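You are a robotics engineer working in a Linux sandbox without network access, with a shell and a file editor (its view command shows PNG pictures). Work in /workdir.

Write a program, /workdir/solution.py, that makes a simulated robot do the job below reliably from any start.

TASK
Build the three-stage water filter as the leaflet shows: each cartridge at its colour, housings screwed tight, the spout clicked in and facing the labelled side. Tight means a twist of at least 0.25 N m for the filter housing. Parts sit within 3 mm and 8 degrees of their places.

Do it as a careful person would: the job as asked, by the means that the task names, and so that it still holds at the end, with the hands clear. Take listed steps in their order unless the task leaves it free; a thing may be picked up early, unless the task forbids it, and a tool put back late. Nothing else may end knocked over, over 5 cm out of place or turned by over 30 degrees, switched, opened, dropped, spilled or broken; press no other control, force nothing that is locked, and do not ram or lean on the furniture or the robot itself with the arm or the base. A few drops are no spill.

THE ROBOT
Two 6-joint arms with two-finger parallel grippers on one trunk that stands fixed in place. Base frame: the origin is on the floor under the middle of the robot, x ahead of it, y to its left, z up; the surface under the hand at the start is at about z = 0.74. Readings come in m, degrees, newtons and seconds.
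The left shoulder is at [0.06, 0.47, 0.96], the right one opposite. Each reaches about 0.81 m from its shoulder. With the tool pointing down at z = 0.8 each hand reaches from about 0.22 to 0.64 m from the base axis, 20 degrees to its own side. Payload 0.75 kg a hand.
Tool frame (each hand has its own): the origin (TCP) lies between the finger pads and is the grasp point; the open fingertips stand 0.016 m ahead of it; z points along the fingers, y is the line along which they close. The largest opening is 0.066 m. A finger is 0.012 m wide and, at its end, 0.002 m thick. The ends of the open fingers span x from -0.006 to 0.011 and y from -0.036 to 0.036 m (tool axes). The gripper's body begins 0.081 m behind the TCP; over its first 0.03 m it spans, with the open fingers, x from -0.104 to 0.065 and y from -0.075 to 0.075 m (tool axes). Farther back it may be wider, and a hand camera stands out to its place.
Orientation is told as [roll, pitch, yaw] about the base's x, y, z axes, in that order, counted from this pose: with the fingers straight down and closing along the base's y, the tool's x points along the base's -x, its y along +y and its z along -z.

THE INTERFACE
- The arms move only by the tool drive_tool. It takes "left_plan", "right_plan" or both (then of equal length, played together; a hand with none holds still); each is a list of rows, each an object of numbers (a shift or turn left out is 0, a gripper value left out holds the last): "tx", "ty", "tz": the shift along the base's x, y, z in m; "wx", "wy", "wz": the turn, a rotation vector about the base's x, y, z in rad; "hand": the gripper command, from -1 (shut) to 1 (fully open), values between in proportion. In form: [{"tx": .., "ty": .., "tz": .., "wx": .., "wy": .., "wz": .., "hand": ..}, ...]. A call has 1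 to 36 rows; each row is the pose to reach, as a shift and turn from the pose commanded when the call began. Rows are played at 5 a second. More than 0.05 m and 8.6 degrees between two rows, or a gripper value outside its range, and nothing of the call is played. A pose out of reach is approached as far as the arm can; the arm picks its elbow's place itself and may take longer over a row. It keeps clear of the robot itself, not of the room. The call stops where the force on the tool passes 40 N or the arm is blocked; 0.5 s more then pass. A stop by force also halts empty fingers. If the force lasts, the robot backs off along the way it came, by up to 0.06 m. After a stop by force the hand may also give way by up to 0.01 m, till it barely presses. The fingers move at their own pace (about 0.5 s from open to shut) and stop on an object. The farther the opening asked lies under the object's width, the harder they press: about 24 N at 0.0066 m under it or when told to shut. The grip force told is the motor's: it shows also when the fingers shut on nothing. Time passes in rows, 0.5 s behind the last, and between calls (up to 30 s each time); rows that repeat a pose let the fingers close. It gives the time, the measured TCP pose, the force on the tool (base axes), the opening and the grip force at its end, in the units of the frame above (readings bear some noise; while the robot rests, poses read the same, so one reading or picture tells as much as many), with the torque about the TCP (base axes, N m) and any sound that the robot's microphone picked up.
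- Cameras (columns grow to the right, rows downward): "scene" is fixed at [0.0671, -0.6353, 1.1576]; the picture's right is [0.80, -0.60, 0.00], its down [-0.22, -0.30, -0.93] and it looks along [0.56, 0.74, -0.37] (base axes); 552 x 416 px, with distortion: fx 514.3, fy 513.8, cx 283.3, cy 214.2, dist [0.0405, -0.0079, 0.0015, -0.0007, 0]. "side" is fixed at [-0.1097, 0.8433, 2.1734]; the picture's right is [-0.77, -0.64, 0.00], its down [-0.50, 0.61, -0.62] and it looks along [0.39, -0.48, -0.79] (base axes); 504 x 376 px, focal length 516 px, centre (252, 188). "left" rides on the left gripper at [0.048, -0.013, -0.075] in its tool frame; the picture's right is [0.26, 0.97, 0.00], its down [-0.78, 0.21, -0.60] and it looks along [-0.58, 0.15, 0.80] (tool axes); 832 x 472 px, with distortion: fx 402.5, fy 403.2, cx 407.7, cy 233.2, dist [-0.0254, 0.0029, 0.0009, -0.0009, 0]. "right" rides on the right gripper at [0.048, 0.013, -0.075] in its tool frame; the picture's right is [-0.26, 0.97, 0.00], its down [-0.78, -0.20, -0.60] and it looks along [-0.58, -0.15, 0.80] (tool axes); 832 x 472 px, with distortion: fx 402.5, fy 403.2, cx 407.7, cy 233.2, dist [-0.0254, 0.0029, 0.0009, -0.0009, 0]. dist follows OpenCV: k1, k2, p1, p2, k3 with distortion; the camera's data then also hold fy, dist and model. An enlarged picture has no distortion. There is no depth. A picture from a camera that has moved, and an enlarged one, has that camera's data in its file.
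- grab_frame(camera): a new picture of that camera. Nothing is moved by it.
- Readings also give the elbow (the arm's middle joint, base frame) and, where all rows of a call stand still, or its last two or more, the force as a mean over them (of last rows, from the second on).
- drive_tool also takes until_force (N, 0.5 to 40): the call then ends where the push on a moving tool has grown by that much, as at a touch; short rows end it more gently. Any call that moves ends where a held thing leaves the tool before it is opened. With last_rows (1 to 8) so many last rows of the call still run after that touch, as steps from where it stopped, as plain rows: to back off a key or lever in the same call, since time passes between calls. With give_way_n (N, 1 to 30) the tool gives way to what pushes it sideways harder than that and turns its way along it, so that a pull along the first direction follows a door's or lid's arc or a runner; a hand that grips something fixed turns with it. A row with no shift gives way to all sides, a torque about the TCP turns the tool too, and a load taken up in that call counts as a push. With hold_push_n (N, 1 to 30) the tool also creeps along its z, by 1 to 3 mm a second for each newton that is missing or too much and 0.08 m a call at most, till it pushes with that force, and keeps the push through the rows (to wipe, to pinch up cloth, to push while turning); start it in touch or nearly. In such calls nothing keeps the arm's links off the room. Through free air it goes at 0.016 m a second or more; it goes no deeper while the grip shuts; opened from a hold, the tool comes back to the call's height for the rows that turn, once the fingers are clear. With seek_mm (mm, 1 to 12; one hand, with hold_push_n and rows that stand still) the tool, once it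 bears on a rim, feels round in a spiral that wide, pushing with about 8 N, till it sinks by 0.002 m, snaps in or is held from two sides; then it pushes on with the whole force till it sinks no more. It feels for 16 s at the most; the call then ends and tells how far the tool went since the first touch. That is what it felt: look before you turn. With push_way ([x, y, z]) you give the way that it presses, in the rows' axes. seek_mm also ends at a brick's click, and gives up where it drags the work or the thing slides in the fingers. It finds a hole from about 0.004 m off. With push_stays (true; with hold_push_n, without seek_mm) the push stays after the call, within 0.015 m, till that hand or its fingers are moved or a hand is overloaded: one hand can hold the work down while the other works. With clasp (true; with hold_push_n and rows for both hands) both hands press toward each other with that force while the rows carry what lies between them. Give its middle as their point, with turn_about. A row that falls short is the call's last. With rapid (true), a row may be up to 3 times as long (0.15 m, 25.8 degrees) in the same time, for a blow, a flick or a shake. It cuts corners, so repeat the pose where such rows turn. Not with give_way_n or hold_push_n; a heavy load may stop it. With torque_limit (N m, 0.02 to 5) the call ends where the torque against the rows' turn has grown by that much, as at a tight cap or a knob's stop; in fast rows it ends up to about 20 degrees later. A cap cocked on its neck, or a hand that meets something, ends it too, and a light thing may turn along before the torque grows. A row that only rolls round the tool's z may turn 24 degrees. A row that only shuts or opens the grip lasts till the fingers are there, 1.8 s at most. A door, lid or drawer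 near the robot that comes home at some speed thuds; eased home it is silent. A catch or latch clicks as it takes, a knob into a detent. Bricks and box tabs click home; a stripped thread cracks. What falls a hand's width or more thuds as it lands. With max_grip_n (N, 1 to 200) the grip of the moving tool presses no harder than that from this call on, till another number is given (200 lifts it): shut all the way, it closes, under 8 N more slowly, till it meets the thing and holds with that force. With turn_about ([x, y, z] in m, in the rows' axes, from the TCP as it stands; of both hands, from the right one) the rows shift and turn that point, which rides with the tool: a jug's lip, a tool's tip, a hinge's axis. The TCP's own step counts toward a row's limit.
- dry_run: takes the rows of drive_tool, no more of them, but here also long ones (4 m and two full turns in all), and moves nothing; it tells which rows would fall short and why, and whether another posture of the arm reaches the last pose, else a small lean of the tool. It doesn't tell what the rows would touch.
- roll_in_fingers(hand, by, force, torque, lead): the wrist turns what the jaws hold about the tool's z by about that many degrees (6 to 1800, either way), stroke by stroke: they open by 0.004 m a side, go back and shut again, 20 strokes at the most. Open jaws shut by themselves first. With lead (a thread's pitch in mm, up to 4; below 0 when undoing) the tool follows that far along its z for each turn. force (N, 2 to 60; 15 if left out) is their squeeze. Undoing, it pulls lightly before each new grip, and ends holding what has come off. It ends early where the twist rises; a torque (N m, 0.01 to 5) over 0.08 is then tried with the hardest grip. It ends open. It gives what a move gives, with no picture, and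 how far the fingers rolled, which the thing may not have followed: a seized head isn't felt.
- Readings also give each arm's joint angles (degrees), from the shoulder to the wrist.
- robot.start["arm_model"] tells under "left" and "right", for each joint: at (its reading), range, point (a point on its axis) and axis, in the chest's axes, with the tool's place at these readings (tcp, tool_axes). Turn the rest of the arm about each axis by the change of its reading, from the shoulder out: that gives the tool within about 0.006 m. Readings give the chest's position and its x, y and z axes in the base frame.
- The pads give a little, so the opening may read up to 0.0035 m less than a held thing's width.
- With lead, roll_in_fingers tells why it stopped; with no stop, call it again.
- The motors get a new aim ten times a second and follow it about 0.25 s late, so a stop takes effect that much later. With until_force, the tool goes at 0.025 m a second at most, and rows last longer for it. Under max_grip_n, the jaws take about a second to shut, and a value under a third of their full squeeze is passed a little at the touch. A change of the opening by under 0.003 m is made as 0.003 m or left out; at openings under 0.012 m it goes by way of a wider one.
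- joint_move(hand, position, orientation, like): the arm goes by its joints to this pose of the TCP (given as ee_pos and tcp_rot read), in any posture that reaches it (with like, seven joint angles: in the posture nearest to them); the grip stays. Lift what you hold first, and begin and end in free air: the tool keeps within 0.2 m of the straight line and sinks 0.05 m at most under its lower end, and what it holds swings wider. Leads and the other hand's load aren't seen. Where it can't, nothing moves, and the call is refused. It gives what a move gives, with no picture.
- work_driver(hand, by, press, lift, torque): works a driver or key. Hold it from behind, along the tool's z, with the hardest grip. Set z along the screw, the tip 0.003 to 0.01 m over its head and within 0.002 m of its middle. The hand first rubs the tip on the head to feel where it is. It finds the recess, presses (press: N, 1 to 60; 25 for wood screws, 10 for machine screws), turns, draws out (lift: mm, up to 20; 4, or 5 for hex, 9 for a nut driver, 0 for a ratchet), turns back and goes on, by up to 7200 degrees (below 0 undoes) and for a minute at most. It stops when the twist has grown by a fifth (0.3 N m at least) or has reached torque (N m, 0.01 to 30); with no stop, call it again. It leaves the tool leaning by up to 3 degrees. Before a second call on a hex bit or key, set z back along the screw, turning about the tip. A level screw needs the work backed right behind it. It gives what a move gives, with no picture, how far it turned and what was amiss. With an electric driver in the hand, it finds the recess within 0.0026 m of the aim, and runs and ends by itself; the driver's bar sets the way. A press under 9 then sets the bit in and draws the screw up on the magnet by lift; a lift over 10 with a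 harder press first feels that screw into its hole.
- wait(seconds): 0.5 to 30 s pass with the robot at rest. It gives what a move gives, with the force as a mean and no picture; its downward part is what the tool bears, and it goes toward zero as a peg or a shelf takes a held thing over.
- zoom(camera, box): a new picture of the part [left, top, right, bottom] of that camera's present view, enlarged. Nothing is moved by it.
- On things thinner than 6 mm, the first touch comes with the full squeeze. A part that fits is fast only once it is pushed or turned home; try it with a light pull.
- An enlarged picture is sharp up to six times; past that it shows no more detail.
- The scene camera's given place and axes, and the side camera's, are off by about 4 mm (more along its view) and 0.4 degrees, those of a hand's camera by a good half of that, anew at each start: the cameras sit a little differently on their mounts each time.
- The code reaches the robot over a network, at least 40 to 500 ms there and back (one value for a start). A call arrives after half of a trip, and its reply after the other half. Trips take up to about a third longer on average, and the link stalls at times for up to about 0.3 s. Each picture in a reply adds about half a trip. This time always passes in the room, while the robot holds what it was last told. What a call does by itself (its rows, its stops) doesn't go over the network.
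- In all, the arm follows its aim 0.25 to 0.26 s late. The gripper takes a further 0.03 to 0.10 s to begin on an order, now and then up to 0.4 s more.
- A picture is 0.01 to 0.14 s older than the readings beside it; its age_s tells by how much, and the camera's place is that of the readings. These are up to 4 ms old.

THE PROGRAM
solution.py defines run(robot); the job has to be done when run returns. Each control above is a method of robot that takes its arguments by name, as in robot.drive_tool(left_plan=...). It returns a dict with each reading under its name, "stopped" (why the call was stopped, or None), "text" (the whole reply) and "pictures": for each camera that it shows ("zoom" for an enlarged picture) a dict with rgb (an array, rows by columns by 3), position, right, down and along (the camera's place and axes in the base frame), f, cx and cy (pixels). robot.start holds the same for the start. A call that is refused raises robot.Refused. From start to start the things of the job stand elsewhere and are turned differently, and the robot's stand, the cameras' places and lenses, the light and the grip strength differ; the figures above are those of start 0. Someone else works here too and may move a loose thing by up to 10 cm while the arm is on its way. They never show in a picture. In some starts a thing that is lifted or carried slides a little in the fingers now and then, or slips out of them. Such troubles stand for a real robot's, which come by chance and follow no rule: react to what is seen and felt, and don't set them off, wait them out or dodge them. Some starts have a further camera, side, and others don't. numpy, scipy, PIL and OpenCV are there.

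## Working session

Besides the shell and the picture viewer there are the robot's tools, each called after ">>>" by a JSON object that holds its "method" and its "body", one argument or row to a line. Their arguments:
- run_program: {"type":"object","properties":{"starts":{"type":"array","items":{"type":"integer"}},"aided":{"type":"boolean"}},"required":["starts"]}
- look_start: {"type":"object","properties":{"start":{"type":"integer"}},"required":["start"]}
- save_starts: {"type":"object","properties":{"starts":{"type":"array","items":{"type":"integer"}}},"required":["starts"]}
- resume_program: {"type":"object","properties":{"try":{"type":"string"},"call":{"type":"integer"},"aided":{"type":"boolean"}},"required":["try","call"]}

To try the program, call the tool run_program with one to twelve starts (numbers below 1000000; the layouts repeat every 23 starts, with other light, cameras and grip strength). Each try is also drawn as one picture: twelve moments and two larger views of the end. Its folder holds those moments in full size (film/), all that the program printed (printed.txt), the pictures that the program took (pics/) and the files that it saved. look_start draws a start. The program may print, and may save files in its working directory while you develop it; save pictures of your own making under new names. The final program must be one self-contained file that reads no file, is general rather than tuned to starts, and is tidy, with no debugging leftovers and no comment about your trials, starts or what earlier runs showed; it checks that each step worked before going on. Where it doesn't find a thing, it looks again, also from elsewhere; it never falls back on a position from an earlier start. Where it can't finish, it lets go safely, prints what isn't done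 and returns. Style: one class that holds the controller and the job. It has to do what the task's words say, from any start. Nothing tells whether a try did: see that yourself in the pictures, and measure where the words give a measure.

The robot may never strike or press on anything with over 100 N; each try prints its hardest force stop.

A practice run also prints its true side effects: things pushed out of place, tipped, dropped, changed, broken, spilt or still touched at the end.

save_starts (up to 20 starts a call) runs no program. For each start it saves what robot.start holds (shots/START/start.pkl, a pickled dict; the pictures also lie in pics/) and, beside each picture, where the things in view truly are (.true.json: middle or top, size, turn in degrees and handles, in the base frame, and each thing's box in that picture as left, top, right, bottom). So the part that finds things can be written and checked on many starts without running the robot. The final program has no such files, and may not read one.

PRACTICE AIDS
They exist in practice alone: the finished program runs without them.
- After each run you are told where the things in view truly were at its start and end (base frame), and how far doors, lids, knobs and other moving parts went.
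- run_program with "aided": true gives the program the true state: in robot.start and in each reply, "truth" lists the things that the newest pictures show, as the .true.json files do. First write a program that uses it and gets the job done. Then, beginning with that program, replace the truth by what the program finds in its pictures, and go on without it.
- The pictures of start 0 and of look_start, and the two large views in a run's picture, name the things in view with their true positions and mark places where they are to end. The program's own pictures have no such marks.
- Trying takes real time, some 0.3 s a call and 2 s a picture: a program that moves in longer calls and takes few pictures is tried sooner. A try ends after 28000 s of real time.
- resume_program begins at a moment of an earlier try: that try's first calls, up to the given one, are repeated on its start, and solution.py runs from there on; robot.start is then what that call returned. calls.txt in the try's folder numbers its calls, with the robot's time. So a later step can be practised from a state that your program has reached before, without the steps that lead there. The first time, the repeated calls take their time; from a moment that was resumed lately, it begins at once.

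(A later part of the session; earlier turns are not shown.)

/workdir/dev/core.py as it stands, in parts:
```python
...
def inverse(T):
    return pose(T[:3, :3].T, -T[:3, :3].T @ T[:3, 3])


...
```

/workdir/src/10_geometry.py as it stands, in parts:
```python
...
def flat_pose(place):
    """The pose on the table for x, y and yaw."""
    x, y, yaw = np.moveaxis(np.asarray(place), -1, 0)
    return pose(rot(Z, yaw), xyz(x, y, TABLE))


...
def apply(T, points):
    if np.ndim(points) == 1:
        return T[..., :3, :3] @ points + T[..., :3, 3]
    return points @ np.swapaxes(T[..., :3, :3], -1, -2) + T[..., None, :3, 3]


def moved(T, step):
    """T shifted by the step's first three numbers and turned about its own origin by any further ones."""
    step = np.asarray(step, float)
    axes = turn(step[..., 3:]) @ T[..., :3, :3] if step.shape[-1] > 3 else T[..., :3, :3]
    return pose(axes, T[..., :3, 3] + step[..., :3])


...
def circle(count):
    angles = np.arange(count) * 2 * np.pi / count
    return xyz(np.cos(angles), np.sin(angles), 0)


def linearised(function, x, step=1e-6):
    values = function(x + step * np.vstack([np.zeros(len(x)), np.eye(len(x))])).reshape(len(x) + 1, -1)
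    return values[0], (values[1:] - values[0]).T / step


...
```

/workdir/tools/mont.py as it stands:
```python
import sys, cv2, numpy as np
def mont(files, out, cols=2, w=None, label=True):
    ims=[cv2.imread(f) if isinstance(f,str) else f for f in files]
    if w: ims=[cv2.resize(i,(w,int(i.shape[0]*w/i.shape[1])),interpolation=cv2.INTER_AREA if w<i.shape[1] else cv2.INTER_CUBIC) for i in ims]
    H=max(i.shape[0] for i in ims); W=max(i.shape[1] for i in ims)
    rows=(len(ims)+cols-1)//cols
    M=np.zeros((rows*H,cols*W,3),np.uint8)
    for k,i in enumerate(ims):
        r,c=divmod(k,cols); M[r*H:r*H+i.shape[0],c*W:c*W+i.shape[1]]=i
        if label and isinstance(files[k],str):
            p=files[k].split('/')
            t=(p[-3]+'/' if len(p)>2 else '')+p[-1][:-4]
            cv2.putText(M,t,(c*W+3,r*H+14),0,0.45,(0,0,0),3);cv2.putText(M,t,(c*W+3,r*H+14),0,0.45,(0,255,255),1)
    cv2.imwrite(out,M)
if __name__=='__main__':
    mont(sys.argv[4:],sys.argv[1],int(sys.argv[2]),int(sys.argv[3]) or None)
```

```bash
cd /workdir && cat > src/30_dots.py <<'EOF'


# Pictures. A view is an undistorted picture with its camera's pose and matrix.

def project(view, points, camera=None):
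    local = apply(inverse(view.camera if camera is None else camera), points)
    return local[..., :2] / np.maximum(local[..., 2:], 0.003) * view.focus + view.centre


def on_level(view, pixels, height):
    """Where the pixels' rays meet a level plane, and the depth there."""
    rays = np.c_[(pixels - view.centre) / view.focus, np.ones(len(pixels))] @ view.camera[:3, :3].T
    depth = (height - view.camera[Z, 3]) / rays[:, Z]
    return view.camera[:3, 3] + rays * depth[:, None], depth


def sample(image, pixels):
    """The image's values at the pixels; zero outside it."""
    rows = pixels.astype(np.float32).reshape(-1, pixels.shape[-2], 2)
    return cv2.remap(image, rows, None, cv2.INTER_LINEAR).reshape(pixels.shape[:-1] + image.shape[2:])


# The base's frame has x along the necks toward the socket and the labels at -y.

NECKS = np.array([-104, -20, 64]) * MM
SOCKET, LABELS = 124.5 * MM, -39 * MM
DECK, NECK_TOP, SPIGOT_TOP = 29 * MM, 45 * MM, 61 * MM
HOLES = np.vstack([np.vstack([circle(6) * 15 * MM + [x, 0, NECK_TOP], [x, 0, SPIGOT_TOP]]) for x in NECKS])


def dark_dots(view):
    """Small dark blobs on a pale ground, as rows of column, row and radius."""
    grey = view.rgb.mean(2)
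    sigmas = 1.1 * 1.3 ** np.arange(9)
    blurred = np.array([cv2.GaussianBlur(grey, (0, 0), sigma) for sigma in sigmas])
    response = (blurred[1:] - blurred[:-1]) / (blurred[1:] + 20)
    dots = []
    for k, v, u in zip(*np.nonzero((response == ndimage.maximum_filter(response, 3)) & (response > 0.025))):
        radius = 1.6 * sigmas[k]
        if min(u, v, grey.shape[1] - 1 - u, grey.shape[0] - 1 - v) < radius + 1:
            continue
        patch = response[k, v - 1:v + 2, u - 1:u + 2]
        mixed = (patch[2, 2] + patch[0, 0] - patch[2, 0] - patch[0, 2]) / 4
        curvature = np.array([[patch[1] @ [1, -2, 1], mixed], [mixed, patch[:, 1] @ [1, -2, 1]]])
        if np.linalg.det(curvature) <= 0.12 * np.trace(curvature) ** 2:
            continue
        ground = sample(view.rgb, [u, v] + circle(16)[:, :2] * (1.45 * radius + 1))
        colour = np.median(ground, 0)
        if blurred[0, v, u] < 0.85 * np.percentile(ground.mean(1), 25) and colour.min() > max(55, 0.7 * colour.max()):
            slope = np.array([patch[1, 2] - patch[1, 0], patch[2, 1] - patch[0, 1]]) / 2
            dots.append([*([u, v] - np.linalg.solve(curvature, slope)), radius])
    return np.array(dots).reshape(-1, 3)


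def hexagons(view, dots):
    """Groups of dots that lie like a neck's six holes: middle, first spoke (both complex) and the dots' numbers."""
    places, depth = on_level(view, dots[:, :2], TABLE + NECK_TOP)
    radius = dots[:, 2] * depth / view.focus[0]
    numbers = np.nonzero((depth < 0.6) & (radius > 1 * MM) & (radius < 3.5 * MM))[0]
    z = places[numbers, X] + 1j * places[numbers, Y]
    spokes = circle(6) @ [1, 1j, 0]
    found = []
    for i, j in cKDTree(places[numbers, :2]).query_pairs(19 * MM):
        for side in (1, 5):
            middle = z[i] + (z[j] - z[i]) * spokes[side]
            spoke = z[i] - middle
            for tolerance in (6 * MM, 4 * MM, 3 * MM):
                distance = abs((middle + spoke * spokes)[:, None] - z)
                near, nearest = distance.min(1) < tolerance, distance.argmin(1)
                if near.sum() < 4 or not 11 * MM < abs(spoke) < 19 * MM:
                    break
                middle, spoke = np.linalg.lstsq(np.c_[np.ones(6), spokes][near], z[nearest[near]], rcond=None)[0]
            else:
                found.append((near.sum() - 300 * distance.min(1)[near].mean(), middle, spoke,
                              np.where(near, numbers[nearest], -1)))
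    kept = []
    for _, *hexagon in sorted(found, key=lambda entry: -entry[0]):
        if all(abs(hexagon[0] - other[0]) > 0.04 for other in kept):
            kept.append(hexagon)
    return kept[:5]


def fit_holes(view, camera, dots, holes, seen):
    """Refines the camera's pose in the base's frame from pairs of holes and dots; None if too few pair up."""
    for tolerance in (5, 3, 1.5, 1.2):
        for _ in range(3):
            miss, J = linearised(lambda x: (project(view, HOLES[holes], moved(camera, x)) - dots[seen]) / 0.2, np.zeros(6))
            information = J.T @ J + np.diag([400] * 3 + [25] * 3)
            camera = moved(camera, -np.linalg.solve(information, J.T @ miss))
        distance, nearest = cKDTree(dots).query(project(view, HOLES, camera))
        holes = np.nonzero(distance < tolerance)[0]
        seen = nearest[holes]
        if len(holes) < 10:
            return None
    spread = inverse(information) + np.diag([0.2 * MM] * 3 + [0.06 * DEG] * 3) ** 2
    return Record(camera=camera, weight=np.linalg.cholesky(inverse(spread)).T, score=len(holes))


def sight_base(view):
    """The camera's pose in the base's frame, from the necks' holes and the orange label; None if they aren't seen."""
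    dots = dark_dots(view)
    groups, sightings = hexagons(view, dots), []
    for middle, end, way in ((a, b, way) for a in groups for b in groups for way in (1, -1)):
        along = way * (end[0] - middle[0])
        if not 0.065 < abs(along) < 0.105:
            continue
        origin = middle[0] - NECKS[1] * along / abs(along)
        pairs = [(7 * neck + (k + round(np.angle(spoke / along) * 3 / np.pi)) % 6, numbers[k])
                 for neck, (_, spoke, numbers) in ((1, middle), (1 + way, end)) for k in range(6) if numbers[k] >= 0]
        sighting = fit_holes(view, inverse(flat_pose([origin.real, origin.imag, np.angle(along)])) @ view.camera,
                             dots[:, :2], *np.transpose(pairs))
        if sighting:
            labels = project(view, xyz(NECKS[:, None] + [-0.018, 0, 0.018], LABELS, DECK), sighting.camera)
            red, green, blue = np.moveaxis(sample(view.rgb, labels), -1, 0)
            orange = ((red > 90) & (blue < 0.68 * red) & (green < 0.82 * red)).sum(1)
            if orange[2] and not orange[:2].any():
                sightings.append(sighting)
    return max(sightings, key=lambda sighting: sighting.score, default=None)
EOF
ls runs/011_start14/pics | head -80 | tr '\n' ' '; ls runs/013_start14/pics | tr '\n' ' '; ls runs/010_start14/pics | tr '\n' ' '
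```

```text
243_side.json 243_side.png 247_right.json 247_right.png 249_right.json 249_right.png 252_right.json 252_right.png 254_right.json 254_right.png 256_right.json 256_right.png 258_right.json 258_right.png 269_right.json 269_right.png 271_right.json 271_right.png 274_right.json 274_right.png 296_side.json 296_side.png 298_side.json 298_side.png 299_zoom.json 299_zoom.png 303_side.json 303_side.png 304_zoom.json 304_zoom.png 317_left.json 317_left.png 320_side.json 320_side.png 321_zoom.json 321_zoom.png 324_side.json 324_side.png 325_zoom.json 325_zoom.png 328_side.json 328_side.png 329_zoom.json 329_zoom.png 332_side.json 332_side.png 333_zoom.json 333_zoom.png 336_side.json 336_side.png 337_zoom.json 337_zoom.png 062_right.json 062_right.png 064_right.json 064_right.png 065_side.json 065_side.png 069_right.json 069_right.png 071_left.json 071_left.png 072_zoom.json 072_zoom.png 073_left.json 073_left.png 074_zoom.json 074_zoom.png 077_side.json 077_side.png 078_left.json 078_left.png 079_zoom.json 079_zoom.png 081_side.json 081_side.png 084_side.json 084_side.png 086_side.json 086_side.png 088_side.json 088_side.png 091_side.json 091_side.png 093_side.json 093_side.png 095_side.json 095_side.png 096_left.json 096_left.png 097_zoom.json 097_zoom.png 101_right.json 101_right.png 104_side.json 104_side.png 105_left.json 105_left.png 106_zoom.json 106_zoom.png 063_left.json 063_left.png 064_side.json 064_side.png 067_left.json 067_left.png 068_side.json 068_side.png 071_left.json 071_left.png 072_side.json 072_side.png 077_side.json 077_side.png 078_right.json 078_right.png 081_right.json 081_right.png 083_right.json 083_right.png 085_right.json 085_right.png 088_right.json 088_right.png 090_right.json 090_right.png 093_right.json 093_right.png 095_right.json 095_right.png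 097_right.json 097_right.png 101_left.json 101_left.png 104_left.json 104_left.png 106_left.json 106_left.png 108_left.json 108_left.png 111_left.json 111_left.png 113_left.json 113_left.png 115_left.json 115_left.png 118_left.json 118_left.png 120_left.json 120_left.png 124_side.json 124_side.png 126_left.json 126_left.png 135_left.json 135_left.png 139_left.json 139_left.png 151_left.json 151_left.png 154_left.json 154_left.png 157_zoom.json 157_zoom.png 159_left.json 159_left.png 174_left.json 174_left.png 177_left.json 177_left.png 189_left.json 189_left.png 192_left.json 192_left.png 195_zoom.json 195_zoom.png 197_left.json 197_left.png 205_left.json 205_left.png 208_left.json 208_left.png 220_left.json 220_left.png 222_left.json 222_left.png 226_zoom.json 226_zoom.png 227_side.json 227_side.png 
```

```bash
cd /workdir && python3 tools/mont.py tmp/a.png 2 832 runs/011_start14/pics/{252,256,274}_right.png runs/013_start14/pics/{062_right,069_right,074_zoom}.png runs/010_start14/pics/{104,189}_left.png
```

```text
(no output)
```

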